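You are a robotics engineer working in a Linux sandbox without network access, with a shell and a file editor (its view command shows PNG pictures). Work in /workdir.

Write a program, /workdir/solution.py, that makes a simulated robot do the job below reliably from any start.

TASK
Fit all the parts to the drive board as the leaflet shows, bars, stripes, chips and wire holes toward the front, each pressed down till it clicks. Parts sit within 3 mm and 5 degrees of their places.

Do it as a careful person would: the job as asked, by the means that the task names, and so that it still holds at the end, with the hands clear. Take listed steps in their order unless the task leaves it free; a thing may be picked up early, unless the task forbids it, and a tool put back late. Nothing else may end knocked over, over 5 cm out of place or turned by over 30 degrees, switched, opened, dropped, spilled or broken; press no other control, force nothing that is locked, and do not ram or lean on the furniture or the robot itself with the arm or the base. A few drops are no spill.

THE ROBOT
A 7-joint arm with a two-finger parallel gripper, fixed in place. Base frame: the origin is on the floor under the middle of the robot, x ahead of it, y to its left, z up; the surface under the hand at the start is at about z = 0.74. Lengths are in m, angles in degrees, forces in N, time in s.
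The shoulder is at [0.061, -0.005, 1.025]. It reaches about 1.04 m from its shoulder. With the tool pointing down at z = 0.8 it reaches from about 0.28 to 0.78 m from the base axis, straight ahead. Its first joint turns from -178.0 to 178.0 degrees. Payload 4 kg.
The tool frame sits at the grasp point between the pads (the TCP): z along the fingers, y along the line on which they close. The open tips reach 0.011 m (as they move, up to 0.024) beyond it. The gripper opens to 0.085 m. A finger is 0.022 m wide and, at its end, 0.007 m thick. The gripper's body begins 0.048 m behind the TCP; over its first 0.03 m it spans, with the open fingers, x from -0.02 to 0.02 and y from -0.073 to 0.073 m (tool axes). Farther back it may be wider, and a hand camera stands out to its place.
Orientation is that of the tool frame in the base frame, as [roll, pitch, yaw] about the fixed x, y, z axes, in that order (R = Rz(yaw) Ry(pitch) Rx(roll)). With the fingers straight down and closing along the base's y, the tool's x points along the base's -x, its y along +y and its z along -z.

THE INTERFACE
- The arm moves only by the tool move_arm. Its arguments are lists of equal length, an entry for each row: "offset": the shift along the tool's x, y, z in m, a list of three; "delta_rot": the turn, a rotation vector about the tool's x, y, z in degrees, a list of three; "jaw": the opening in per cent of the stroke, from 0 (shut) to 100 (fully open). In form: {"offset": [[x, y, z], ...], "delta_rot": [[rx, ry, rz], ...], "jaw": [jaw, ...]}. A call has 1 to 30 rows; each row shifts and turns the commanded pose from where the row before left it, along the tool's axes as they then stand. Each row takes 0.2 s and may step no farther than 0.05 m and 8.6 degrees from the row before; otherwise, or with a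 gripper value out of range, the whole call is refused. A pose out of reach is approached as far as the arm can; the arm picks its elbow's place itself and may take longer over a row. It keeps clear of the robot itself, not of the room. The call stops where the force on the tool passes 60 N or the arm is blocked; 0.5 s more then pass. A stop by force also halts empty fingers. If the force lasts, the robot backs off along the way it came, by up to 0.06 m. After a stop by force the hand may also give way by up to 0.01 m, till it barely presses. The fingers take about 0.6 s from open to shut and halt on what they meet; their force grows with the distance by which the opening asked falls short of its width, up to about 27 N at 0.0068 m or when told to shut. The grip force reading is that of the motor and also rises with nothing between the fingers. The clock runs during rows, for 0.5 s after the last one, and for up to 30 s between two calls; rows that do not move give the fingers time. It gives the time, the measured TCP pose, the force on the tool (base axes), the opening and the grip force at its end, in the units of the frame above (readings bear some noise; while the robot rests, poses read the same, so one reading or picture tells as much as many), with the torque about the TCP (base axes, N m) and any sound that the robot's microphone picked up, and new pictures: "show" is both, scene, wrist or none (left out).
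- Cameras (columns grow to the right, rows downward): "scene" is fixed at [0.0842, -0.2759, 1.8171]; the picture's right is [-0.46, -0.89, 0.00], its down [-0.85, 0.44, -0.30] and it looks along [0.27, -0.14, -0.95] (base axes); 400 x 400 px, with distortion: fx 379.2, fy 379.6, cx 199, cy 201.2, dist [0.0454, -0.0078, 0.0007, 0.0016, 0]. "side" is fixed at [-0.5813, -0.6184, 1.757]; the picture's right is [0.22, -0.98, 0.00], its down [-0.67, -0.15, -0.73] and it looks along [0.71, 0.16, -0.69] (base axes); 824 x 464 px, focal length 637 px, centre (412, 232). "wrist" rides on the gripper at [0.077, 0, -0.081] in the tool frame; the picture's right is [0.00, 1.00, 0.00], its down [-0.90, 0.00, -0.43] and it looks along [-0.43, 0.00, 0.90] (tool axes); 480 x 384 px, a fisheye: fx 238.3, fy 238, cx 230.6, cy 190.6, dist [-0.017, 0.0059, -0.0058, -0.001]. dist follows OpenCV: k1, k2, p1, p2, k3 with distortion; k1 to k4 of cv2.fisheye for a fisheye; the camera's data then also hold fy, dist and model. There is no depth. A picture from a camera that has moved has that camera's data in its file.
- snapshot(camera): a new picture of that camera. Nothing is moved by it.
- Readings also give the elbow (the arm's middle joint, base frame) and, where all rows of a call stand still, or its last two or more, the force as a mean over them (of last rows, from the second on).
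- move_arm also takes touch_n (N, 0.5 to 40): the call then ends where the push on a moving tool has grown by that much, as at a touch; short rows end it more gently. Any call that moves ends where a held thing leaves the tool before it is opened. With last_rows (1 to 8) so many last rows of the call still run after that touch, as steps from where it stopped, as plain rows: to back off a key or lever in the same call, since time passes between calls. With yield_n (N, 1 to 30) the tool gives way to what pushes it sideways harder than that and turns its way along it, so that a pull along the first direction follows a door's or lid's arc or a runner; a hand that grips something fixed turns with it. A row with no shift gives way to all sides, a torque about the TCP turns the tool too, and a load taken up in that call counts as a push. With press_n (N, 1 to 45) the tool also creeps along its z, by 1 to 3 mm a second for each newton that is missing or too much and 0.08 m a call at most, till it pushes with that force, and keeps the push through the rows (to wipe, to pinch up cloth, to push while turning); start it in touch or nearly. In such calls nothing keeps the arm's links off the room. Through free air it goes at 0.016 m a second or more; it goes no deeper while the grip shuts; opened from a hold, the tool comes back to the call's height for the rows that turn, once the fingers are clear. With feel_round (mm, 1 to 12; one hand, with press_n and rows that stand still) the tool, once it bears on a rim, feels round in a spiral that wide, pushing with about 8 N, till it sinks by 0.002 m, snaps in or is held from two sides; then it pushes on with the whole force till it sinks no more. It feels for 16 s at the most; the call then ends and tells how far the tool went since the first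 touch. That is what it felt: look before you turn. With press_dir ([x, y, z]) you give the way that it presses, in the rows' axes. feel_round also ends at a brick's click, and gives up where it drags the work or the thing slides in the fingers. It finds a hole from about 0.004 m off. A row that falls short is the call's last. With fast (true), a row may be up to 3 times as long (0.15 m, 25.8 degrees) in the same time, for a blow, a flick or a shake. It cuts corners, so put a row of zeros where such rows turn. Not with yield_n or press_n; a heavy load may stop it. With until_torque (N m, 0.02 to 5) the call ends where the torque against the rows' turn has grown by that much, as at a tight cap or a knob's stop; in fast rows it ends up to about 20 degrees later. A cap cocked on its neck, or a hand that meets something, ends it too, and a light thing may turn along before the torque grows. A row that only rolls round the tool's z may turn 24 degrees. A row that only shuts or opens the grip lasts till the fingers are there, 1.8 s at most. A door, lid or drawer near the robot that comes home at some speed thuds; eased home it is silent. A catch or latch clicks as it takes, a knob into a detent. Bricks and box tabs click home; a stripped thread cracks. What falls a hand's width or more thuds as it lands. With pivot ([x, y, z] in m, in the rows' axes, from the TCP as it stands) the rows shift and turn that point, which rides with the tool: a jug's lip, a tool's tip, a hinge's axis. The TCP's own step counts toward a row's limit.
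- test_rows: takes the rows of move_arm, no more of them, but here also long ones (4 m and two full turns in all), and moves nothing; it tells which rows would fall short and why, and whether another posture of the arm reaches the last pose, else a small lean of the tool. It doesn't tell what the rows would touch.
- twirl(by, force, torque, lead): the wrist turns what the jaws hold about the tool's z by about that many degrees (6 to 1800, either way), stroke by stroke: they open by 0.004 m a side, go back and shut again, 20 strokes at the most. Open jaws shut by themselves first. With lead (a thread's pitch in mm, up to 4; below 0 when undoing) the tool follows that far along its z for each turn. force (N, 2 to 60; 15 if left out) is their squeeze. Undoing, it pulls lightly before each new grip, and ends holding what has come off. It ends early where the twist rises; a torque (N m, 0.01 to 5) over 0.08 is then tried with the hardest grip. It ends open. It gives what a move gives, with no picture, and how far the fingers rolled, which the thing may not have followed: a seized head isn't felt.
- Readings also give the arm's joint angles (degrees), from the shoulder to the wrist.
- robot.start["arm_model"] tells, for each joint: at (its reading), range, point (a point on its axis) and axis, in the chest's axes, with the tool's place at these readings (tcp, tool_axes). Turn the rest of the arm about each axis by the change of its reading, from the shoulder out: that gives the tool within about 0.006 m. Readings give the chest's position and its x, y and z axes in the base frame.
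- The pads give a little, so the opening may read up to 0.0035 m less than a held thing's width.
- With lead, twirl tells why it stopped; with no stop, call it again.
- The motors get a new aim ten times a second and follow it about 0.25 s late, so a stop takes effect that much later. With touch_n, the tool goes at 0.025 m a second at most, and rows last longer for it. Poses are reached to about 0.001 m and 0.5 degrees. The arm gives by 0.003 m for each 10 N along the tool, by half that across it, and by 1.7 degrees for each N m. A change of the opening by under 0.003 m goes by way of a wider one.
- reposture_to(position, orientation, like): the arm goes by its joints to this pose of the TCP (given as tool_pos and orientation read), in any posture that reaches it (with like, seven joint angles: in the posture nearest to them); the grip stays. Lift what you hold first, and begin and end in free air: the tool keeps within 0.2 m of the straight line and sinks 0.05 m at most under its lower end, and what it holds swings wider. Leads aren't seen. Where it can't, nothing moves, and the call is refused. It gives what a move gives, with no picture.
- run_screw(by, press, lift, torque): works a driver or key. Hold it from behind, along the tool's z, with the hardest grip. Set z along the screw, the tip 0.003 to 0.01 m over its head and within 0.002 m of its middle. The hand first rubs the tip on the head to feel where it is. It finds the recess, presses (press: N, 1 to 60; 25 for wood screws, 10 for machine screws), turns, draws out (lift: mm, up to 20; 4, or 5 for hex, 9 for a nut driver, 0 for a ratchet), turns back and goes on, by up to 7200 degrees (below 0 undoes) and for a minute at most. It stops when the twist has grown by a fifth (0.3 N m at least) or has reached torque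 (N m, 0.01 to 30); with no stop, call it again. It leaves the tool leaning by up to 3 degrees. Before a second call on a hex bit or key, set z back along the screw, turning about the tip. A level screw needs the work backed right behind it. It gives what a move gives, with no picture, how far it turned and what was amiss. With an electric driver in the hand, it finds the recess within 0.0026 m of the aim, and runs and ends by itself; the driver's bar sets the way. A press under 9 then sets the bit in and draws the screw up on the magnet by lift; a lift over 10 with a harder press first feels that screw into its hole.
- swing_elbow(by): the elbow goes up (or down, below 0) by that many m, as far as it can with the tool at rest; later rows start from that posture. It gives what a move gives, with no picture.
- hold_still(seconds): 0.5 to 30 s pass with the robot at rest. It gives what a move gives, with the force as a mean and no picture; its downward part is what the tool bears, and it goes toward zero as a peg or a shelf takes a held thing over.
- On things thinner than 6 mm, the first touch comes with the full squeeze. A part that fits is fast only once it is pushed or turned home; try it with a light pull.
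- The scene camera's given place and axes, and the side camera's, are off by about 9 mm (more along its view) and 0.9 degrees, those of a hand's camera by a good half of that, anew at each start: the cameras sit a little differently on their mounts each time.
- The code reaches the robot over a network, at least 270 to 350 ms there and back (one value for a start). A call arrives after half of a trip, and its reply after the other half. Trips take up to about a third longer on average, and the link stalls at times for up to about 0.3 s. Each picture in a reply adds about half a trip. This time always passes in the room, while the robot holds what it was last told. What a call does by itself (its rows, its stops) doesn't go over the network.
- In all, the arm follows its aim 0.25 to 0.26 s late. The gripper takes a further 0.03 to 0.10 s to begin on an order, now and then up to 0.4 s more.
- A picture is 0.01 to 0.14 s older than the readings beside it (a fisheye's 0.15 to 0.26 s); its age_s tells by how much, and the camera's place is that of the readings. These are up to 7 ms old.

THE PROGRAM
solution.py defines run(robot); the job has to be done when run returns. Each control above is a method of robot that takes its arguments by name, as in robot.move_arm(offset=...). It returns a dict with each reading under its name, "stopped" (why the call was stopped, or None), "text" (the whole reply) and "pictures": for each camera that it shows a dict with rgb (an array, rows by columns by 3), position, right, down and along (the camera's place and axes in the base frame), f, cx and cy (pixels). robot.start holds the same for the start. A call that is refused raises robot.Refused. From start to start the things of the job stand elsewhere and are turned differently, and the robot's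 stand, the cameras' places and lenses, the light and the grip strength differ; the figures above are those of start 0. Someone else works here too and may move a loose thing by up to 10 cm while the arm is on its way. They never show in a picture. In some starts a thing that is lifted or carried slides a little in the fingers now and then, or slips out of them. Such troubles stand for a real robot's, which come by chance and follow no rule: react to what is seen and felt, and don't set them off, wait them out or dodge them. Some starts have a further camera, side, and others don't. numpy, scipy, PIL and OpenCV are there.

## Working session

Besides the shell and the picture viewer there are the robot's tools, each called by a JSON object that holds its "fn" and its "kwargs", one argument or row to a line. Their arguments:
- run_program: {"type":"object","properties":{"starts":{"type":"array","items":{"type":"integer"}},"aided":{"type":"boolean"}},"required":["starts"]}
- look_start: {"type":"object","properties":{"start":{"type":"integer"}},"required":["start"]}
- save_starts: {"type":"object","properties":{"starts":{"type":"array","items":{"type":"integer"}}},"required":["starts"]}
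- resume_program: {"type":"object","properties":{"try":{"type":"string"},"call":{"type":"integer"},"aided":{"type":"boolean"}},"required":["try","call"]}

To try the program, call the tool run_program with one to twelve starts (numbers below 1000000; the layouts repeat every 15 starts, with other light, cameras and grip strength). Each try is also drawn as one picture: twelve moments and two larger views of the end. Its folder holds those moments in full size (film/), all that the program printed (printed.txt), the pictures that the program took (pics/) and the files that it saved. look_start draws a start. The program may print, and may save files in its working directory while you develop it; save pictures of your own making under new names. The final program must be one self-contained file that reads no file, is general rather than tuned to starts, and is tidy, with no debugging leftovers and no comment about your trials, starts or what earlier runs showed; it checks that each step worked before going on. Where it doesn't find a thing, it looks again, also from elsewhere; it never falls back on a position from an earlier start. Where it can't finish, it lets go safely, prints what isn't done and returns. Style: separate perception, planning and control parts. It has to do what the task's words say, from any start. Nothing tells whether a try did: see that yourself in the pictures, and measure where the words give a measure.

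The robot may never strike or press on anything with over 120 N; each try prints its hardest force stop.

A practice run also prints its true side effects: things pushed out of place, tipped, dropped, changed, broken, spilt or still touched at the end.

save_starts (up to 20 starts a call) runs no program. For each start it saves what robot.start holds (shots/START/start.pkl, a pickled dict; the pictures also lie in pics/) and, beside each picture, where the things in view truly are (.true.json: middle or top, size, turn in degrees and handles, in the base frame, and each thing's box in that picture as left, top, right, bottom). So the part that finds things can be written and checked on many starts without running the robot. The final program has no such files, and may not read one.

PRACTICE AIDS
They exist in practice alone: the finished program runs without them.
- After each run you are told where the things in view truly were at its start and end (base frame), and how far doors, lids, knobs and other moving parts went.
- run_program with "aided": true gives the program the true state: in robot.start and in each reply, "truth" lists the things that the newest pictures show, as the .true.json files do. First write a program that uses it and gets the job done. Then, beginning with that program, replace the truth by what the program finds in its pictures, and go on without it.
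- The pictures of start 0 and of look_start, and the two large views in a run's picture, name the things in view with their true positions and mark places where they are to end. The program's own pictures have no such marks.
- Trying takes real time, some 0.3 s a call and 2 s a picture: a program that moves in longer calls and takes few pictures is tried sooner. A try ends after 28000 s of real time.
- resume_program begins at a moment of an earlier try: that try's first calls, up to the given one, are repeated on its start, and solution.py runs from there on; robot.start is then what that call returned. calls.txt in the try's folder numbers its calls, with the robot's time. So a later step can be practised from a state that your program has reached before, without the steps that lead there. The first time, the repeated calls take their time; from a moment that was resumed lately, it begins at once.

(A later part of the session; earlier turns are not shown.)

```bash
cd /workdir; cat dev/src/85_job.py
```

```text
# =============================================================================
# Control: the job
# =============================================================================

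CLOSE, WIDE = 0.14, 0.27
MOVES_PER_PART = 10
CLICKS = ("snap", "click")
SURVEYS = [[(0.4, -0.17), (0.2, -0.19), (0, -0.19), (-0.2, -0.19), (-0.4, -0.17),
            (-0.38, 0.08), (-0.19, 0.09), (0, 0.09), (0.19, 0.09), (0.38, 0.08)],
           [(0.48, 0.17), (0.28, 0.2), (0.1, 0.02), (-0.1, 0.02), (-0.28, 0.2), (-0.48, 0.13),
            (-0.48, -0.08), (-0.29, -0.05), (-0.3, -0.27), (0, -0.27), (0.3, -0.27), (0.29, -0.05), (0.48, -0.08)]]


class Setback(Exception):
    """A step did not work out; the job looks again and goes on from what it then sees."""


@dataclass
class Load:
    """The part in the hand, with its pose in the tool's frame and its width between the pads."""
    part: Sighting
    grip: np.ndarray
    width: float


class Job:
    def __init__(self, robot):
        self.robot, self.arm = robot, Arm(robot)
        self.kinematics = self.arm.kinematics
        self.camera = inverse(self.arm.pose) @ View(robot.start["pictures"]["wrist"]).given
        self.mount, self.gain = np.eye(4), np.ones(3)
        self.scene = self.load = None
        self.failed_grasps = []

    # Moving and looking

    def follow(self, goal, onward=None):
        """Goes to the goal over everything known; False if the arm's posture lets it not get there, or not onward."""
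        points = np.vstack(hand_points(round(self.arm.opening, 3)))
        if self.load:
            points = np.vstack([points, carry(self.load.grip, self.load.part.kind.shape.corners)])
        for path in routes(self.kinematics, self.arm.aim, self.arm.joints, goal, self.scene.terrain(), points):
            if self.arm.can_follow(path + [goal if onward is None else onward]):
                arrived = self.arm.move(*path[:-1]) and self.arm.move(goal, step=0.02)
                self.check_load()
                if not arrived:
                    raise Setback(f"the arm was stopped on its way ({self.arm.stopped})")
                return True
        return False

    def unwind(self, goal):
        """Brings the arm, high over the bench, into the best posture for the goal."""
        kinematics, arm = self.kinematics, self.arm
        trace('unwind', arm.joints, getattr(arm, 'tested', '')[:160])  # DEV
        if not self.follow(kinematics.aloft(arm.aim)):
            arm.shift(max(BENCH + 0.2 - arm.aim[2, 3], 0) * Z, 0.02)
        best = kinematics.posture(goal, arm.joints)
        for pose in kinematics.turning_poses(goal, arm.aim):
            swung = arm.swing(pose, kinematics.posture(pose, best))
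            self.check_load()
            if swung:
                break

    def travel(self, goal, onward=None):
        arm = self.arm
        if abs(arm.joints[2]) > 65:
            arm.raise_elbow()
        if (self.kinematics.twisted(arm.joints) and not self.load) or not self.follow(goal, onward):
            self.unwind(goal)
            if not self.follow(goal, onward):
                raise Setback("the arm finds no way to its goal")

    def check_load(self):
        if self.load and self.arm.opening < 0.5 * self.load.width:
            load, self.load = self.load, None
            load.part.pose = self.arm.pose @ load.grip
            trace('lost', self.arm.stopped, self.arm.sounds[-2:], self.arm.pose[:3, 3], self.arm.opening / MM)  # DEV
            self.search(load.part)
            raise Setback(f"the {load.part.kind.name} slipped out of the fingers")

    def look(self):
        view = self.arm.look()
        view.pose, view.gain = view.given @ self.mount, self.gain
        balance(view, self.scene.board, self.scene.things())
        keep(view)  # DEV
        return view

    def look_at(self, point, distance, earlier=(), part=None):
        """A picture of a point from a new side, or None if the camera can't get there."""
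        things = self.scene.things(without=[part])
        if self.arm.jaw < STROKE:
            self.arm.set_jaw(STROKE)
        for pose in viewpoints(self.kinematics, self.camera, point, distance, things, self.scene.terrain(),
                               self.arm.aim, earlier)[:3]:
            try:
                self.travel(pose)
            except Setback:
                continue
            return self.look()

    def sweep(self, places, distance):
        views = [self.look_at(carry(self.scene.board, (x, y, 0.02)), distance) for x, y in places]
        return [view for view in views if view]

    # Finding things

    def find_board(self):
        """Finds the board from afar, then measures it and the hand camera's mount from near by."""
        board, _ = locate_board(View(self.robot.start["pictures"]["scene"]), (0.45, 0), 0.6)
        self.scene = Scene(board)
        views = []
        for half in (0.08, 0.25):
            views.append(self.look_at(self.scene.board[:3, 3] + 0.03 * Z, 0.3, views))
            self.scene = Scene(locate_board(views[-1], self.scene.board[:3, 3], half)[0])
            for side, x in ((135, 0.07), (45, -0.07), (-45, 0.07), (-135, -0.07)):
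                point = carry(self.scene.board, (x, 0, 0.03))
                rotations = [pointing_down(heading(point - self.kinematics.shoulder) + side, pitch) for pitch in (10, 0, 20, -10)]
                poses = [frame(each, point - each @ (self.camera[:3, 3] + 0.19 * self.camera[:3, 2])) for each in rotations]
                for pose, strain in zip(poses, self.kinematics.strains(poses)):
                    if strain < 2:
                        self.travel(pose)
                        views.append(self.look())
                        break
            board, mount, share = calibrate(views, self.scene.board, np.eye(4))
            trace('board', board[:3, 3] / MM, heading(board[:3, 0]), mount[:3, 3] / MM, rotvec(mount[:3, :3]), share)  # DEV
            if share > 0.6:
                self.scene, self.mount, self.camera = Scene(board), mount, self.camera @ mount
                return views
        raise Setback("the board is not to be found")

    def survey(self):
        views = self.find_board() + self.sweep(SURVEYS[0], WIDE)
        self.scene.map_furniture(views)
        self.gain = np.median([view.gain for view in views], 0)
        self.update_parts(views)

    def update_parts(self, views):
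        """Forgets the parts that the views show to be gone, and adds those that were missing."""
        scene = self.scene
        for part in list(scene.loose):
            things = scene.things(without=[part])
            near = best_views(views, part.middle, things, 2)
            if near and not any(agreement(part.kind, part.pose, view, things).credible for view in near):
                scene.loose.remove(part)
        missing = [seat.kind for seat in LEAFLET_ORDER if seat not in scene.fitted]
        for part in scene.loose:
            missing.remove(part.kind)
        if missing:
            scene.loose += find_parts(missing, views, scene.things(), scene.terrain())
        trace('parts', len(scene.loose), 'of', 19 - len(scene.fitted), 'sought', [k.name for k in missing][:4])  # DEV

    def look_round(self, point):
        """Brings the knowledge of the parts near a point up to date."""
        views = []
        for _ in range(3):
            views += filter(None, [self.look_at(np.array([*point[:2], BENCH + 0.02]), 0.23, views)])
        self.update_parts(views)

    def search(self, part):
        """Looks round the place where a part has gone missing."""
        if part in self.scene.loose:
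            self.scene.loose.remove(part)
        self.look_round(part.middle)

    def candidates(self, kind):
        """The loose parts of a kind; the bench is searched if none is known."""
        for places in (*SURVEYS, None):
            found = [part for part in self.scene.loose if part.kind is kind]
            if found or places is None:
                return found
            self.update_parts(self.sweep(places, WIDE if places is SURVEYS[0] else 0.22))

    def refit(self, part, views):
        """Updates a part from close views, the newest last; raises a setback if it has gone."""
        things, terrain = self.scene.things(without=[part]), self.scene.terrain(without=[part])
        if len(views) > 1 and not agreement(part.kind, part.pose, views[-1], things).credible:
            del views[:-1]
        sighting = fit_part(part.kind, views[-4:], part.middle, things, terrain, part.pose)
        trace('see', part.kind.name, len(views), describe(sighting, part, self.scene))  # DEV
        if not (sighting and sighting.credible):
            self.search(part)
            raise Setback(f"the {part.kind.name} is not where it was")
        part.__dict__.update(sighting.__dict__)

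    def inspect(self, part):
        """Close views of a part, till its pose is beyond doubt."""
        views = []
        for _ in range(5):
            views += filter(None, [self.look_at(part.middle, CLOSE, views, part)])
            self.refit(part, views)
            if len(views) > 1 and part.certain:
                break
        return views

    # Handling parts

    def reach_for(self, transfer, views):
        """Brings the open fingers round the part, after a last look from just above it."""
        arm, part = self.arm, transfer.part
        planned = part.pose @ transfer.grasp
        arm.set_jaw(transfer.width + 2 * transfer.pick_gap)
        self.failed_grasps.append(planned)
        self.travel(planned @ frame(None, -0.048 * Z), planned)
        views.append(self.look())
        self.refit(part, views)
        tool = part.pose @ transfer.grasp
        distance, angle = apart(planned, tool)
        if distance > 3 * MM or angle > 6:
            self.failed_grasps.pop()
            raise Setback(f"the {part.kind.name} lies otherwise than it seemed")
        arm.steer(tool @ frame(None, -0.036 * Z), 0.006)
        for depth, step in ((0.02, 0.005), (0.008, 0.004), (0, 0.002)):
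            if not arm.steer(tool @ frame(None, -depth * Z), step, touch=3):
                break
        trace('grasp', bool(arm.stopped), (arm.pose[:3, 3] - tool[:3, 3]) / MM @ tool[:3, :3], arm.force)  # DEV
        if apart(tool, arm.pose)[0] > 3.5 * MM:
            self.withdraw()
            self.look_round(part.middle)
            raise Setback(f"a finger touched something on the way to the {part.kind.name}")
        if arm.stopped:
            arm.shift(0.8 * MM * Z, 0.002)

    def pick(self, transfer, views):
        arm, part = self.arm, transfer.part
        self.reach_for(transfer, views)
        arm.set_jaw(0)
        trace('closed', round(arm.opening / MM, 1), transfer.width / MM, arm.force, arm.reply['gripper_force'])  # DEV
        if arm.opening < 0.5 * transfer.width or (not transfer.rough and abs(arm.opening - transfer.width) > 3.6 * MM):
            arm.set_jaw(max(arm.opening, transfer.width) + 2 * transfer.pick_gap)
            self.withdraw()
            raise Setback(f"the fingers missed the {part.kind.name}")
        grip = inverse(transfer.grasp)
        grip[::2, 3] = (inverse(arm.pose) @ part.pose)[::2, 3]
        self.scene.loose.remove(part)
        self.load = Load(part, grip, arm.opening if transfer.rough else transfer.width)
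        arm.shift(0.016 * Z, 0.006)
        trace('lifted', round(arm.opening / MM, 1), arm.force, extra(arm.reply)[1:])  # DEV
        self.check_load()

    def withdraw(self):
        self.arm.shift(-0.03 * self.arm.aim[:3, 2], 0.01)

    def look_at_load(self):
        """Measures the part's place in the fingers anew, and returns the picture."""
        load, view = self.load, self.look()
        self.check_load()
        pose, share = locate_held(view, load.part.kind, view.tool @ load.grip, self.scene.things())
        if share > 0.5:
            load.grip = inverse(view.tool) @ pose
        return view

    def release(self, gap):
        """Lets go of the part, which is then a loose one."""
        load, self.load = self.load, None
        self.arm.relax()
        load.part.pose = self.arm.pose @ load.grip
        self.scene.loose.append(load.part)
        self.arm.set_jaw(self.arm.opening + 2 * gap)

    def put_down(self, transfer):
        arm, load = self.arm, self.load
        tool = transfer.goal @ inverse(load.grip)
        self.travel(shifted(tool, 0.03 * Z), tool)
        if not transfer.rough:
            self.look_at_load()
        tool = transfer.goal @ inverse(load.grip)
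        for height, step in ((0.016, 0.005), (0.004, 0.004), (-0.008, 0.0012)):
            if not arm.steer(shifted(tool, height * Z), step, touch=2):
                break
        trace('put', bool(arm.stopped), (arm.pose[:3, 3] - tool[:3, 3]) / MM, arm.force)  # DEV
        self.check_load()
        self.release(transfer.drop_gap)
        self.withdraw()
        self.failed_grasps.clear()

    def line_up(self, transfer, seat):
        """Brings the pins just over their holes; returns the tool's pose with the part seated, and the gap to open by."""
        arm, load, kind = self.arm, self.load, seat.kind
        tool = transfer.goal @ inverse(load.grip)
        self.travel(shifted(tool, (kind.pin_length + 0.016) * Z), tool)
        view = self.look_at_load()
        things = [*self.scene.parts(), (kind.shape, view.tool @ load.grip)]
        board = fit_edges([view], BOARD, self.scene.board, (MM, MM, 0.2 * MM, 0.001, 0.001, 0.003), (3, 2, 1.5), things)[0]
        trace('board seen', offset(board, self.scene.board, np.eye(3), seat.pose[:3, 3]))  # DEV
        planned, tool, gap = tool, board @ inverse(self.scene.board) @ transfer.goal @ inverse(load.grip), transfer.drop_gap
        distance, angle = apart(planned, tool)
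        if distance > 3.5 * MM or angle > 6:
            (cost,), (gap,) = room_costs(self.scene.terrain(), tool[None], load.width)
            if np.isinf(cost + self.kinematics.strains([tool])[0]):
                raise Setback(f"the {kind.name} has slid too far in the fingers")
        for height in (0.009, 0.003):
            arm.steer(shifted(tool, (kind.pin_length + height) * Z), 0.004, touch=4)
        return tool, gap

    def insert(self, transfer, seat):
        """Sets the held part into its socket and presses it till it clicks."""
        arm, kind = self.arm, seat.kind
        for spiral in (3, 5, 6):
            tool, gap = self.line_up(transfer, seat)
            arm.sounds.clear()
            arm.steer(tool, 0.0015, touch=4)
            trace('down', bool(arm.stopped), (arm.pose[:3, 3] - tool[:3, 3]) / MM, arm.force, arm.sounds)  # DEV
            if not arm.heard(*CLICKS):
                arm.press(18, feel_round=spiral)
                trace('pressed', (arm.stopped or '')[:50], (arm.pose[:3, 3] - tool[:3, 3]) / MM, arm.force, arm.sounds, extra(arm.reply)[1:])  # DEV
            self.check_load()
            sunk = arm.pose[2, 3] - tool[2, 3] < 0.45 * kind.pin_length
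            if sunk and not arm.heard(*CLICKS):
                arm.press(25)
                trace('pressed more', (arm.pose[:3, 3] - tool[:3, 3]) / MM, arm.force, arm.sounds)  # DEV
            if sunk or arm.heard(*CLICKS):
                self.release(gap)
                arm.shift(0.03 * Z, 0.006)
                trace('left', arm.force, arm.sounds)  # DEV
                return
            arm.shift(0.012 * Z, 0.006)
        raise Setback(f"the {kind.name} does not go into its socket")

    def press_home(self, seat):
        """Presses on the top of a part that stands in its socket, with the fingers shut."""
        arm = self.arm
        top = carry(self.scene.board @ seat.pose, (0, 0, seat.kind.height))
        tool = pressing_pose(self.scene, self.kinematics, top)
        arm.set_jaw(0)
        self.travel(shifted(tool, (seat.kind.pin_length + 0.012) * Z), tool)
        arm.steer(shifted(tool, -0.003 * Z), 0.002, touch=4)
        arm.press(22)
        trace('home', (arm.pose[:3, 3] - tool[:3, 3]) / MM, arm.force, arm.sounds)  # DEV
        arm.shift(0.025 * Z, 0.006)

    def confirm(self, part, seat):
        """Makes sure that a part just let go of has clicked into its seat."""
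        if not self.arm.heard(*CLICKS) or self.arm.heard("pop"):
            self.inspect(part)
            aside, above, angle = seat_error(self.scene, seat, part.pose)
            trace('unsure', aside / MM, above / MM, angle)  # DEV
            if aside > 3 * MM or angle > 12:
                raise Setback(f"the {part.kind.name} has not stayed in its socket")
            self.press_home(seat)
        self.scene.loose.remove(part)
        self.scene.fitted.append(seat)

    def put_aside(self):
        """Empties the hand on a free spot."""
        load = self.load
        load.part.pose = self.arm.pose @ load.grip
        self.put_down(way_down(self.scene, self.kinematics, load.part, load.grip, load.width))

    def next_transfer(self, seat):
        """The next move toward filling a seat, with the close views of the part to be moved."""
        parts = self.candidates(seat.kind)
        if not parts:
            raise Setback(f"no {seat.kind.name} is to be found")
        part = parts[0]
        if len(parts) > 1:
            part = min(parts, key=lambda each: Planner(self.scene, self.kinematics, each, seat, self.failed_grasps).best().cost)
        views = self.inspect(part)
        transfer = Planner(self.scene, self.kinematics, part, seat, self.failed_grasps).best()
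        if np.isinf(transfer.cost):
            other = obstacle(self.scene, self.kinematics, part, seat)
            if other is None:
                raise Setback(f"there is no way to take the {part.kind.name}")
            views = self.inspect(other)
            transfer = Planner(self.scene, self.kinematics, other, seat, self.failed_grasps).aside()
            if np.isinf(transfer.cost):
                raise Setback(f"the {other.kind.name} can't be moved out of the way")
        trace('plan', describe_transfer(transfer))  # DEV
        return transfer, views

    def fit(self, seat):
        """Brings a part to its seat, with as many moves and new tries as that takes, up to a limit."""
        self.failed_grasps.clear()
        for _ in range(MOVES_PER_PART):
            try:
                if self.load:
                    self.put_aside()
                transfer, views = self.next_transfer(seat)
                self.pick(transfer, views)
                if not transfer.final:
                    self.put_down(transfer)
                    continue
                self.insert(transfer, seat)
                self.confirm(transfer.part, seat)
                return
            except Setback as setback:
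                print(f"Setback: {setback}.")
```

```bash
cd /workdir; cat dev/src/00_head.py dev/src/10_geometry.py dev/src/20_catalogue.py
```

```text
"""Fits the nineteen parts of the drive board in the order of its leaflet.

The file has five sections: geometry, the catalogue of things, perception,
planning and control. Poses are 4 x 4 matrices in the base frame, lengths are
in metres (in the catalogue in millimetres) and angles are in degrees.
"""
import dataclasses
import functools
import itertools
from dataclasses import dataclass, field

import cv2
import numpy as np
from scipy import ndimage
from scipy.spatial import ConvexHull
from scipy.spatial.transform import Rotation


# =============================================================================
# Geometry
# =============================================================================

MM = 0.001
X, Y, Z = np.eye(3)


def unit(v):
    v = np.asarray(v, float)
    return v / (np.linalg.norm(v, axis=-1, keepdims=True) + 1e-12)


def turn(axis, degrees):
    return Rotation.from_rotvec(unit(axis) * np.radians(degrees)).as_matrix()


def turns(axis, degrees):
    """The rotations about one axis by an array of angles."""
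    cross = np.cross(np.eye(3), axis)
    angles = np.radians(degrees)[..., None, None]
    return np.eye(3) + np.sin(angles) * cross + (1 - np.cos(angles)) * (cross @ cross)


def rotvec(matrix):
    return Rotation.from_matrix(matrix).as_rotvec(degrees=True)


def frame(rotation=None, origin=(0, 0, 0)):
    pose = np.eye(4)
    if rotation is not None:
        pose[:3, :3] = rotation
    pose[:3, 3] = origin
    return pose


def inverse(pose):
    return frame(pose[:3, :3].T, -pose[:3, 3] @ pose[:3, :3])


def carry(pose, points):
    """The points, given in the pose's own axes, in the outer frame."""
    return np.asarray(points) @ pose[:3, :3].T + pose[:3, 3]


def shifted(pose, by):
    return frame(pose[:3, :3], pose[:3, 3] + by)


def nudged(pose, twist, about):
    """The pose moved by a twist (shift, rotation vector in radians) about a point."""
    rotation = Rotation.from_rotvec(twist[3:]).as_matrix()
    return frame(rotation @ pose[:3, :3], about + rotation @ (pose[:3, 3] - about) + twist[:3])


def between(start, end, share):
    rotation = Rotation.from_rotvec(share * rotvec(start[:3, :3].T @ end[:3, :3]), degrees=True)
    return frame(start[:3, :3] @ rotation.as_matrix(), start[:3, 3] + share * (end[:3, 3] - start[:3, 3]))


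def apart(a, b):
    """The distance and the angle between two poses."""
    return np.linalg.norm(a[:3, 3] - b[:3, 3]), np.linalg.norm(rotvec(a[:3, :3].T @ b[:3, :3]))


def heading(v):
    return np.degrees(np.arctan2(v[1], v[0]))


def angle_between(a, b):
    return np.degrees(np.arccos(np.clip(unit(a) @ unit(b), -1, 1)))


def aligning(a, b):
    """The least rotation that brings one direction onto another."""
    axis = np.cross(a, b)
    return turn(axis if np.linalg.norm(axis) > 1e-6 else np.cross(a, (0.6, 0.48, 0.64)), angle_between(a, b))


def sphere_points(count):
    index = np.arange(count) + 0.5
    z = 1 - 2 * index / count
    around = np.pi * (1 + 5 ** 0.5) * index
    return np.stack([np.sqrt(1 - z * z) * np.cos(around), np.sqrt(1 - z * z) * np.sin(around), z], 1)


class Solid:
    """A convex prism of one material.

    A mark is a solid of which only one face counts. A black or white mark is told by
    its contrast with what is round it rather than by its colour.
    """

    def __init__(self, outline, low, high, material, axis=2, smooth=False, mark=None):
        self.material, self.smooth, self.mark = material, smooth, mark
        self.contrast = 0 if mark is None else {"black": 1, "white": -1}.get(material, 0)
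        count = len(outline)
        rings = [np.roll(np.c_[outline, np.full(count, level)], axis + 1, 1) * MM for level in (low, high)]
        self.corners = np.vstack(rings)
        self.centre = self.corners.mean(0)
        self.radius = np.linalg.norm(self.corners - self.centre, axis=1).max()
        ring = np.arange(count)
        after = (ring + 1) % count
        self.faces = [[i, j, j + count, i + count] for i, j in zip(ring, after)]
        self.faces += [list(ring[::-1]), list(ring + count)]
        first = np.array([self.corners[face[:3]] for face in self.faces])
        self.normals = unit(np.cross(first[:, 1] - first[:, 0], first[:, 2] - first[:, 1]) / MM ** 2)
        self.offsets = np.sum(self.normals * first[:, 0], 1)
        self.edges = [(i, j, i, count, False) for i, j in zip(ring, after)]
        self.edges += [(i + count, j + count, i, count + 1, False) for i, j in zip(ring, after)]
        self.edges += [(j, j + count, i, j, smooth) for i, j in zip(ring, after)]

    def depth_inside(self, points):
        return -(points @ self.normals.T - self.offsets).max(-1)

    def entry(self, origins, directions, shrink=0.0):
        """How far each ray runs till it enters (infinity for a miss), and by which face."""
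        slope = directions @ self.normals.T
        room = self.offsets - shrink - origins @ self.normals.T
        reach = room / np.where(np.abs(slope) < 1e-9, 1e-9, slope)
        inward = np.where(slope <= -1e-9, reach, -np.inf)
        near = inward.max(-1)
        far = np.where(slope <= -1e-9, np.inf, reach).min(-1)
        return np.where((near < far) & (far > 0), near, np.inf), inward.argmax(-1)


def span(size):
    return (-size / 2, size / 2) if np.isscalar(size) else size


def box(x, y, z, material, at=(0, 0), mark=None):
    """A box from ranges (low, high), or from sizes about the middle."""
    (x0, x1), (y0, y1) = np.add(span(x), at[0]), np.add(span(y), at[1])
    return Solid([(x0, y0), (x1, y0), (x1, y1), (x0, y1)], *span(z), material, mark=mark)


def rod(radius, along, material, at=(0, 0), axis=2, sides=24, mark=None):
    around = (np.arange(sides) + 0.5) * 2 * np.pi / sides
    outline = radius * np.stack([np.cos(around), np.sin(around)], 1) + at
    return Solid(outline, *span(along), material, axis, smooth=True, mark=mark)


class Shape:
    """A rigid thing made of solids, with points along its edges and on its faces."""

    def __init__(self, solids, spacing=1.5):
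        self.solids = solids
        self.bodies = [solid for solid in solids if solid.mark is None]
        self.corners = np.vstack([solid.corners for solid in self.bodies])
        self.low, self.high = self.corners.min(0), self.corners.max(0)
        self.middle = (self.low + self.high) / 2
        self.radius = np.linalg.norm(self.corners - self.middle, axis=1).max()
        self.centres = np.array([solid.centre for solid in self.bodies])
        self.reaches = np.array([solid.radius for solid in self.bodies]) + MM
        self.materials = sorted({solid.material for solid in solids})
        self.spacing = spacing * MM
        self.contrasts = np.array([solid.contrast for solid in solids])
        self.marks = np.array([np.zeros(3) if solid.mark is None else solid.mark for solid in solids])

    def blocks(self, points, toward, shrink=0.1 * MM, length=np.inf):
        """Whether the shape stands in the rays, so long, that start at the points."""
        points, toward = np.broadcast_arrays(points, toward)
        first = np.full(points.shape[:-1], np.inf)
        lines = self.centres - points[..., None, :]
        ahead = np.maximum(np.einsum("...sk,...k->...s", lines, toward), 0)
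        near = np.einsum("...sk,...sk->...s", lines, lines) - ahead ** 2 < self.reaches ** 2
        for index in np.flatnonzero(near.reshape(-1, len(self.bodies)).any(0)):
            rays = near[..., index]
            first[rays] = np.minimum(first[rays], self.bodies[index].entry(points[rays], toward[rays], shrink)[0])
        return first < length

    def cast(self, origin, directions):
        """The distance to the first solid on each ray, that solid's index and its normal."""
        distance = np.full(len(directions), np.inf)
        index = np.full(len(directions), -1)
        normal = np.zeros((len(directions), 3))
        for number, solid in enumerate(self.solids):
            centre = solid.centre - origin
            near = np.flatnonzero(centre @ centre - (directions @ centre) ** 2 < solid.radius ** 2)
            if not len(near):
                continue
            reach, face = solid.entry(origin, directions[near])
            first = (reach < distance[near]) & (reach > 0)
            near = near[first]
            distance[near], index[near], normal[near] = reach[first], number, solid.normals[face[first]]
        return distance, index, normal

    def edges(self):
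        """Points on the edges: place, direction, the two faces' normals, smoothness, solid."""
        rows = []
        for number, solid in enumerate(self.solids):
            for i, j, a, b, smooth in solid.edges:
                normals = solid.normals[[a, b]]
                if solid.mark is not None and (normals @ solid.mark).max() < 0.9:
                    continue
                start, line = solid.corners[i], solid.corners[j] - solid.corners[i]
                length = np.linalg.norm(line)
                if length < 1.2 * MM:
                    continue
                margin = 0 if solid.smooth and not smooth else min(0.7 * MM / length, 0.4)
                count = max(1, round(length * (1 - 2 * margin) / self.spacing))
                for share in margin + (1 - 2 * margin) * (np.arange(count) + 0.5) / count:
                    rows.append((start + share * line, line / length, *normals, smooth, number))
        return [np.array(column) for column in zip(*rows)]

    def surface(self, spacing):
        """Points on the outer faces: place, normal, area and index of the material."""
        rows, solids = [], [solid for solid in self.solids if not solid.contrast]
        for solid in solids:
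            for face, normal in zip(solid.faces, solid.normals):
                if solid.mark is not None and normal @ solid.mark < 0.9:
                    continue
                points, area = face_points(solid.corners[face], spacing)
                free = np.ones(len(points), bool)
                for other in solids:
                    if other is not solid:
                        free &= other.depth_inside(points + normal * 0.02 * MM) < 0
                rows += [(point, normal, area, self.materials.index(solid.material)) for point in points[free]]
        return [np.array(column) for column in zip(*rows)]


def face_points(corners, spacing):
    """Evenly spread points on a rectangle or a regular polygon, and the area of each."""
    if len(corners) == 4:
        u, v = corners[1] - corners[0], corners[3] - corners[0]
        counts = [max(1, round(np.linalg.norm(side) / spacing)) for side in (u, v)]
        a, b = np.meshgrid(*[(np.arange(count) + 0.5) / count for count in counts])
        points = corners[0] + a.reshape(-1, 1) * u + b.reshape(-1, 1) * v
        return points, np.linalg.norm(np.cross(u, v)) / len(points)
    centre = corners.mean(0)
    u = corners[0] - centre
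    v = np.cross(unit(np.cross(u, corners[1] - centre)), u)
    area = np.pi * u @ u
    count = max(1, round(area / spacing ** 2))
    index = np.arange(count)
    radius, around = np.sqrt((index + 0.5 * (count > 1)) / count), index * 2.39996
    return centre + np.outer(radius * np.cos(around), u) + np.outer(radius * np.sin(around), v), area / count



# =============================================================================
# Catalogue: the parts, the board, the leaflet's order and the hand
# =============================================================================
# A part's origin is the middle of its body's underside, its front is -y and
# its pins point along -z. The board's origin is on the bench under its middle.

BENCH = 0.74


def on_top(x, y, level, material, at=(0, 0)):
    return box(x, y, (level - 0.05, level + 0.05), material, at, mark=Z)


def on_front(x, level, z, material, at=0):
    return box(x, (level - 0.05, level + 0.05), z, material, (at, 0), mark=-Y)


@dataclass(eq=False)
class Kind:
    """A kind of part. Its first solid is its body, which looks alike in so many turns about z."""
    name: str
    solids: list
    symmetric: bool = False
    alike: int = 2
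    spacing: float = 1.5

    def __post_init__(self):
        self.shape = Shape(self.solids, self.spacing)
        self.pin_length, self.height = -self.shape.low[2], self.shape.high[2]
        self.material = self.solids[0].material
        self.ribbed = self.material == "ribs"
        self.hub = self.shape.middle if self.ribbed else self.solids[0].centre

    def twins(self, pose):
        """The poses in which the body fills the same room, or its ribs fall on each other."""
        yaws = np.arange(0, 180 if self.symmetric else 360, 360 / self.alike)
        rolls, shifts = ((0, 90, 180, 270), (0, -6.4, 6.4)) if self.ribbed else ((0, 180), (0,))
        rotations = [turn(X, roll) @ turn(Z, yaw) for roll in rolls for yaw in yaws]
        return [pose @ frame(rotation, self.hub - rotation @ self.hub + shift * MM * X)
                for shift in shifts for rotation in rotations]

    def rests(self):
        """The ways in which it can rest on a level: the direction that is up, and the tilt that tips it."""
        hull = ConvexHull(self.shape.corners)
        rests = []
        for plane in np.unique(hull.equations.round(5), axis=0):
            foot = self.shape.corners[np.abs(self.shape.corners @ plane[:3] + plane[3]) < 0.05 * MM]
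            outline = ((foot - self.hub) @ aligning(plane[:3], Z).T)[:, :2] / MM
            inside = cv2.pointPolygonTest(cv2.convexHull(np.float32(outline)), (0, 0), True) * MM
            if inside > 0:
                rests.append((-unit(plane[:3]), heading((-(self.hub @ plane[:3] + plane[3]), inside))))
        return rests


ALONG_X, ALONG_Y, ROUND = (4, 0.8), (0.8, 4), (1.6, 1.6)
FILM_PINS = [((x, 0), ROUND) for x in (-12, 12)]
FUSE_PINS = [((x, 0), (8, 1)) for x in (-8, 8)]
RELAY_PINS = [((-6, -5.5), ALONG_X), ((6, -5.5), ALONG_X), ((-6, 5.5), ALONG_X), ((6, 5.5), ALONG_Y)]
INDUCTOR_PINS = [((x, y), ROUND) for x in (-11, 11) for y in (-6, 6)]
MODULE_PINS = [((x, y), ALONG_X if y < 0 else ALONG_Y) for x in (-12, 12) for y in (-6, 6)]
CAN_PINS = [((-5, 0), ALONG_Y), ((5, 0), ALONG_X)]
TRANSFORMER_PINS = [(at, ROUND) for at in ((-15, -12), (15, -12), (-9, 12), (9, 12))]


def pins(layout, length=7):
    return [box(*size, (-length, 0), "metal", at) for at, size in layout]


def fuse(colour):
    return Kind(f"{colour} fuse", [box(28.2, 8.2, (0, 22), colour), *pins(FUSE_PINS, 11)], symmetric=True)


def connector(ways):
    solids = [box(7.62 * ways + 1.8, 15, (0, 16), "green"), box(7.62 * ways - 3, 6.8, (-8, 0), "green")]
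    for x in 7.62 * (np.arange(ways) - (ways - 1) / 2):
        solids += [on_front(4.5, -7.5, (4, 9.8), "black", x), on_top(3, 3, 16, "white", (x, 0))]
    return Kind(f"{ways}-way connector", solids)


def card(colour, material):
    solids = [box(40, 1.6, (3.5, 40), material), box(40, 7, (0, 3.5), "black"), box(36, 1.6, (-7, 0), "metal"),
              box((-14, 2), (-2.6, -0.8), (8.7, 24.5), "black"), box((5.6, 16.4), (-3.6, -0.8), (11.5, 16.5), "metal")]
    return Kind(f"{colour} card", solids)


def heat_sink():
    solids = [box(1.6, 28, (4, 23), "ribs", (x, 0)) for x in np.linspace(-12.8, 12.8, 5)]
    solids += [box(1.6, 28, (-5, 23), "mirror", (x, 0)) for x in (-19.2, 19.2)]
    solids += [box(36.8, 1.6, (-5, 0), "mirror", (0, y)) for y in (-13.2, 13.2)]
    solids += [box(36.8, 28, (0, 4), "mirror"), on_top(36.8, 27, 4, "ribs")]
    for x in np.linspace(-19.2, 19.2, 7):
        solids += [on_top(1.6, 28, 23, "white", (x, 0)), on_front(1.6, -14, (4, 23), "white", x),
                   box(1.6, (13.95, 14.05), (4, 23), "white", (x, 0), mark=Y)]
    return Kind("heat sink", solids, symmetric=True, spacing=2.5)


FILM = Kind("film capacitor", [box(32, 15, (0, 24), "yellow"), *pins(FILM_PINS)], symmetric=True)
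RELAY = Kind("relay", [box(22, 22, (0, 24), "black"), on_top(19, 19, 24, "print"),
                       on_top(18, 3, 24.05, "white", (0, -7.6)), *pins(RELAY_PINS)], alike=4)
INDUCTOR = Kind("ring inductor", [rod(14.2, 11, "copper", (17.3, 0), axis=1), box(32, 20, (0, 3), "black"),
                                  *pins(INDUCTOR_PINS)], symmetric=True)
MODULE = Kind("power module", [box(36, 24, (0, 18), "beige"), on_top(30, 3, 18, "black", (0, -8.5)),
                               *pins(MODULE_PINS)])
CAN = Kind("round capacitor", [rod(12.5, (0, 40), "brown"), rod(9.7, (39.95, 40.05), "metal", mark=Z),
                               box(10, (-12.3, -9.5), (0.5, 40.1), "white"), on_front(10, -12.55, (1, 39), "white"),
                               *pins(CAN_PINS)], alike=36)
TRANSFORMER = Kind("transformer", [box(42.4, 36.6, (0, 23), "navy"), box(31, 25, (23, 31.2), "navy"),
                                   on_top(31, 25, 31.2, "label"), on_top(26, 3, 31.25, "black", (0, -8.6)),
                                   *pins(TRANSFORMER_PINS)])


@dataclass(eq=False)
class Seat:
    """Where the leaflet puts a part, with the size and colour of the socket under it."""
    kind: Kind
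    at: tuple
    socket: tuple = None
    material: str = "white"
    holes: list = ()

    @property
    def pose(self):
        return frame(None, np.multiply(self.at, MM))

    def solids(self):
        if self.socket is None:
            return []
        place, top = self.at[:2], self.at[2]
        holes = [on_top(*np.add(size, 1), top, "black", np.add(place, at)) for at, size in self.holes]
        return [box(*self.socket, (26.4, top), self.material, place), *holes]


LEAFLET_ORDER = [
    *[Seat(FILM, (x, 0, 33.8), (34.4, 17.4), "white", FILM_PINS) for x in (18, 62)],
    *[Seat(fuse(colour), (x, -54, 37.7), (33, 12.8), "black", FUSE_PINS)
      for colour, x in (("red", 18), ("blue", 60), ("orange", 102))],
    *[Seat(connector(ways), (x, -54, 34.7), (7.62 * ways + 3.4, 14.9), "green", [((0, 0), (7.62 * ways - 4.5, 6.6))])
      for ways, x in ((3, -110), (2, -72), (4, -30))],
    *[Seat(RELAY, (x, -4, 33.8), (24.4, 24.4), "white", RELAY_PINS) for x in (-108, -68, -28)],
    Seat(card("red", "maroon"), (108, 12, 33.8), (41.6, 8.9), "black"),
    Seat(card("purple", "purple"), (108, -19, 33.8), (41.6, 8.9), "black"),
    Seat(INDUCTOR, (-44, 52, 33.8), (34.4, 22.4), "white", INDUCTOR_PINS),
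    Seat(MODULE, (102, 55, 33.8), (36.4, 24.4), "white", MODULE_PINS),
    Seat(heat_sink(), (102, 55, 51.8)),
    *[Seat(CAN, (x, 52, 33.8), (26.4, 26.4), "white", CAN_PINS) for x in (5, 48)],
    Seat(TRANSFORMER, (-102, 50, 33.8), (44.4, 38.4), "white", TRANSFORMER_PINS),
]

BOARD = Shape([box(304, 188, (0, 8.2), "metal"), box(267, 160, (8.2, 26.4), "laminate"),
               box((133.4, 150), 161, (8.2, 27), "metal"), box((-150, -133.4), 161, (8.2, 27), "metal"),
               *[solid for seat in LEAFLET_ORDER for solid in seat.solids()]], spacing=2.5)

TRAY_TOP, POCKET_DEPTH = 18, 11
TRAY_POCKETS = {
    "left": [(-60, 62.3, 15.6, 5.4), (0, 62.3, 29.4, 17.4), (60, 62.3, 25.1, 15.1), (-60, 0, 27.4, 3.4),
             (0, 0, 39, 3.4), (60, 0, 17.4, 16.4), (-60, -62.1, 17.4, 16.4), (0, -62.1, 25.6, 3.2),
             (60, -62.1, 28.9, 8.4)],
    "right": [(50.2, 58.5, 33.4, 27.4), (-60, 18.3, 39, 3.4), (0, 18.3, 15.6, 5.4), (-60, -27.8, 25.6, 3.2),
              (0, -27.8, 17.4, 16.4), (60, -27.8, 27.4, 3.4), (-60, -74, 13.7, 8.4), (0, -74, 25.6, 3.2),
              (60, -74, 21.4, 8.4)],
}
TRAYS = {side: Shape([box(179.6, 195.6, (0, TRAY_TOP), "foam"),
                      *[on_top(x, y, TRAY_TOP, "black", at) for *at, x, y in pockets]], spacing=3)
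         for side, pockets in TRAY_POCKETS.items()}

LEAFLET = Shape([Solid([(0, 0), (200, 0), (146, 262)], -212, 212, "clutter", axis=0)], spacing=6)
UNCHARTED = Shape([box(1300, 840, (0, 60), "clutter"),
                   Solid([(150, 0), (420, 0), (420, 330), (320, 330)], -650, 650, "clutter", axis=0)])


STROKE = 0.085
WRIST = Shape([Solid([(-85, 39), (-130, 39), (-130, 110), (-96, 100), (-78, 78)], -22, 22, "black", axis=1),
               box((-70, 0), 90, (-190, -140), "white"), rod(48, (-360, -150), "white", sides=12)], spacing=20)


def finger_reach(opening):
    """How far the finger tips stand beyond the TCP."""
    return -0.033 + np.sqrt(0.0575 ** 2 - (opening / 2 - 0.0055) ** 2)


def link(start, end, thickness, width):
    """A bar of the hand between two points (y, z), as wide as given along x."""
    along = unit(np.subtract(end, start)) * thickness / 2
    side = np.array([-along[1], along[0]])
    start, end = start - along, end + along
    return Solid([start - side, end - side, end + side, start + side], *span(width), "black", axis=0)


@functools.lru_cache(256)
def hand_shape(opening):
    """The gripper in the tool frame; the two pads come first."""
    half, tip = opening / 2 / MM, finger_reach(opening) / MM
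    joint = np.array([half + 7.7, tip - 44.5])
    elbow = joint + (18, -6.5)
    swing = np.arctan2(joint[0] - 13.2, joint[1] + 77.5) - np.arctan2(37, 44) + np.arctan2(31.5, -4.1)
    crank = (30.6, -83.5) + 31.8 * np.array([np.sin(swing), np.cos(swing)])
    solids = [box(22, sorted((side * half, side * (half + 7.5))), (tip - 38, tip), "black") for side in (-1, 1)]
    rib = np.array([(7, -40), (15, -40), (12, -10), (7, -7.5)]) + (half, tip)
    root = np.array([13.2, -77.5])
    for mirror in ((-1, 1), (1, 1)):
        solids += [Solid((rib * mirror)[::mirror[0]], -7, 7, "black", axis=0),
                   link(joint * mirror, elbow * mirror, 12, 27),
                   link(root * mirror, joint * mirror, 12, 28),
                   link(root * mirror, (0.33 * root + 0.67 * joint) * mirror, 13, 39),
                   link(crank * mirror, elbow * mirror, 13, 27)]
    solids += [box(64, 85, (-100, -59), "black"), rod(39, (-150, -70), "black", sides=12)]
    return Shape(solids)
```

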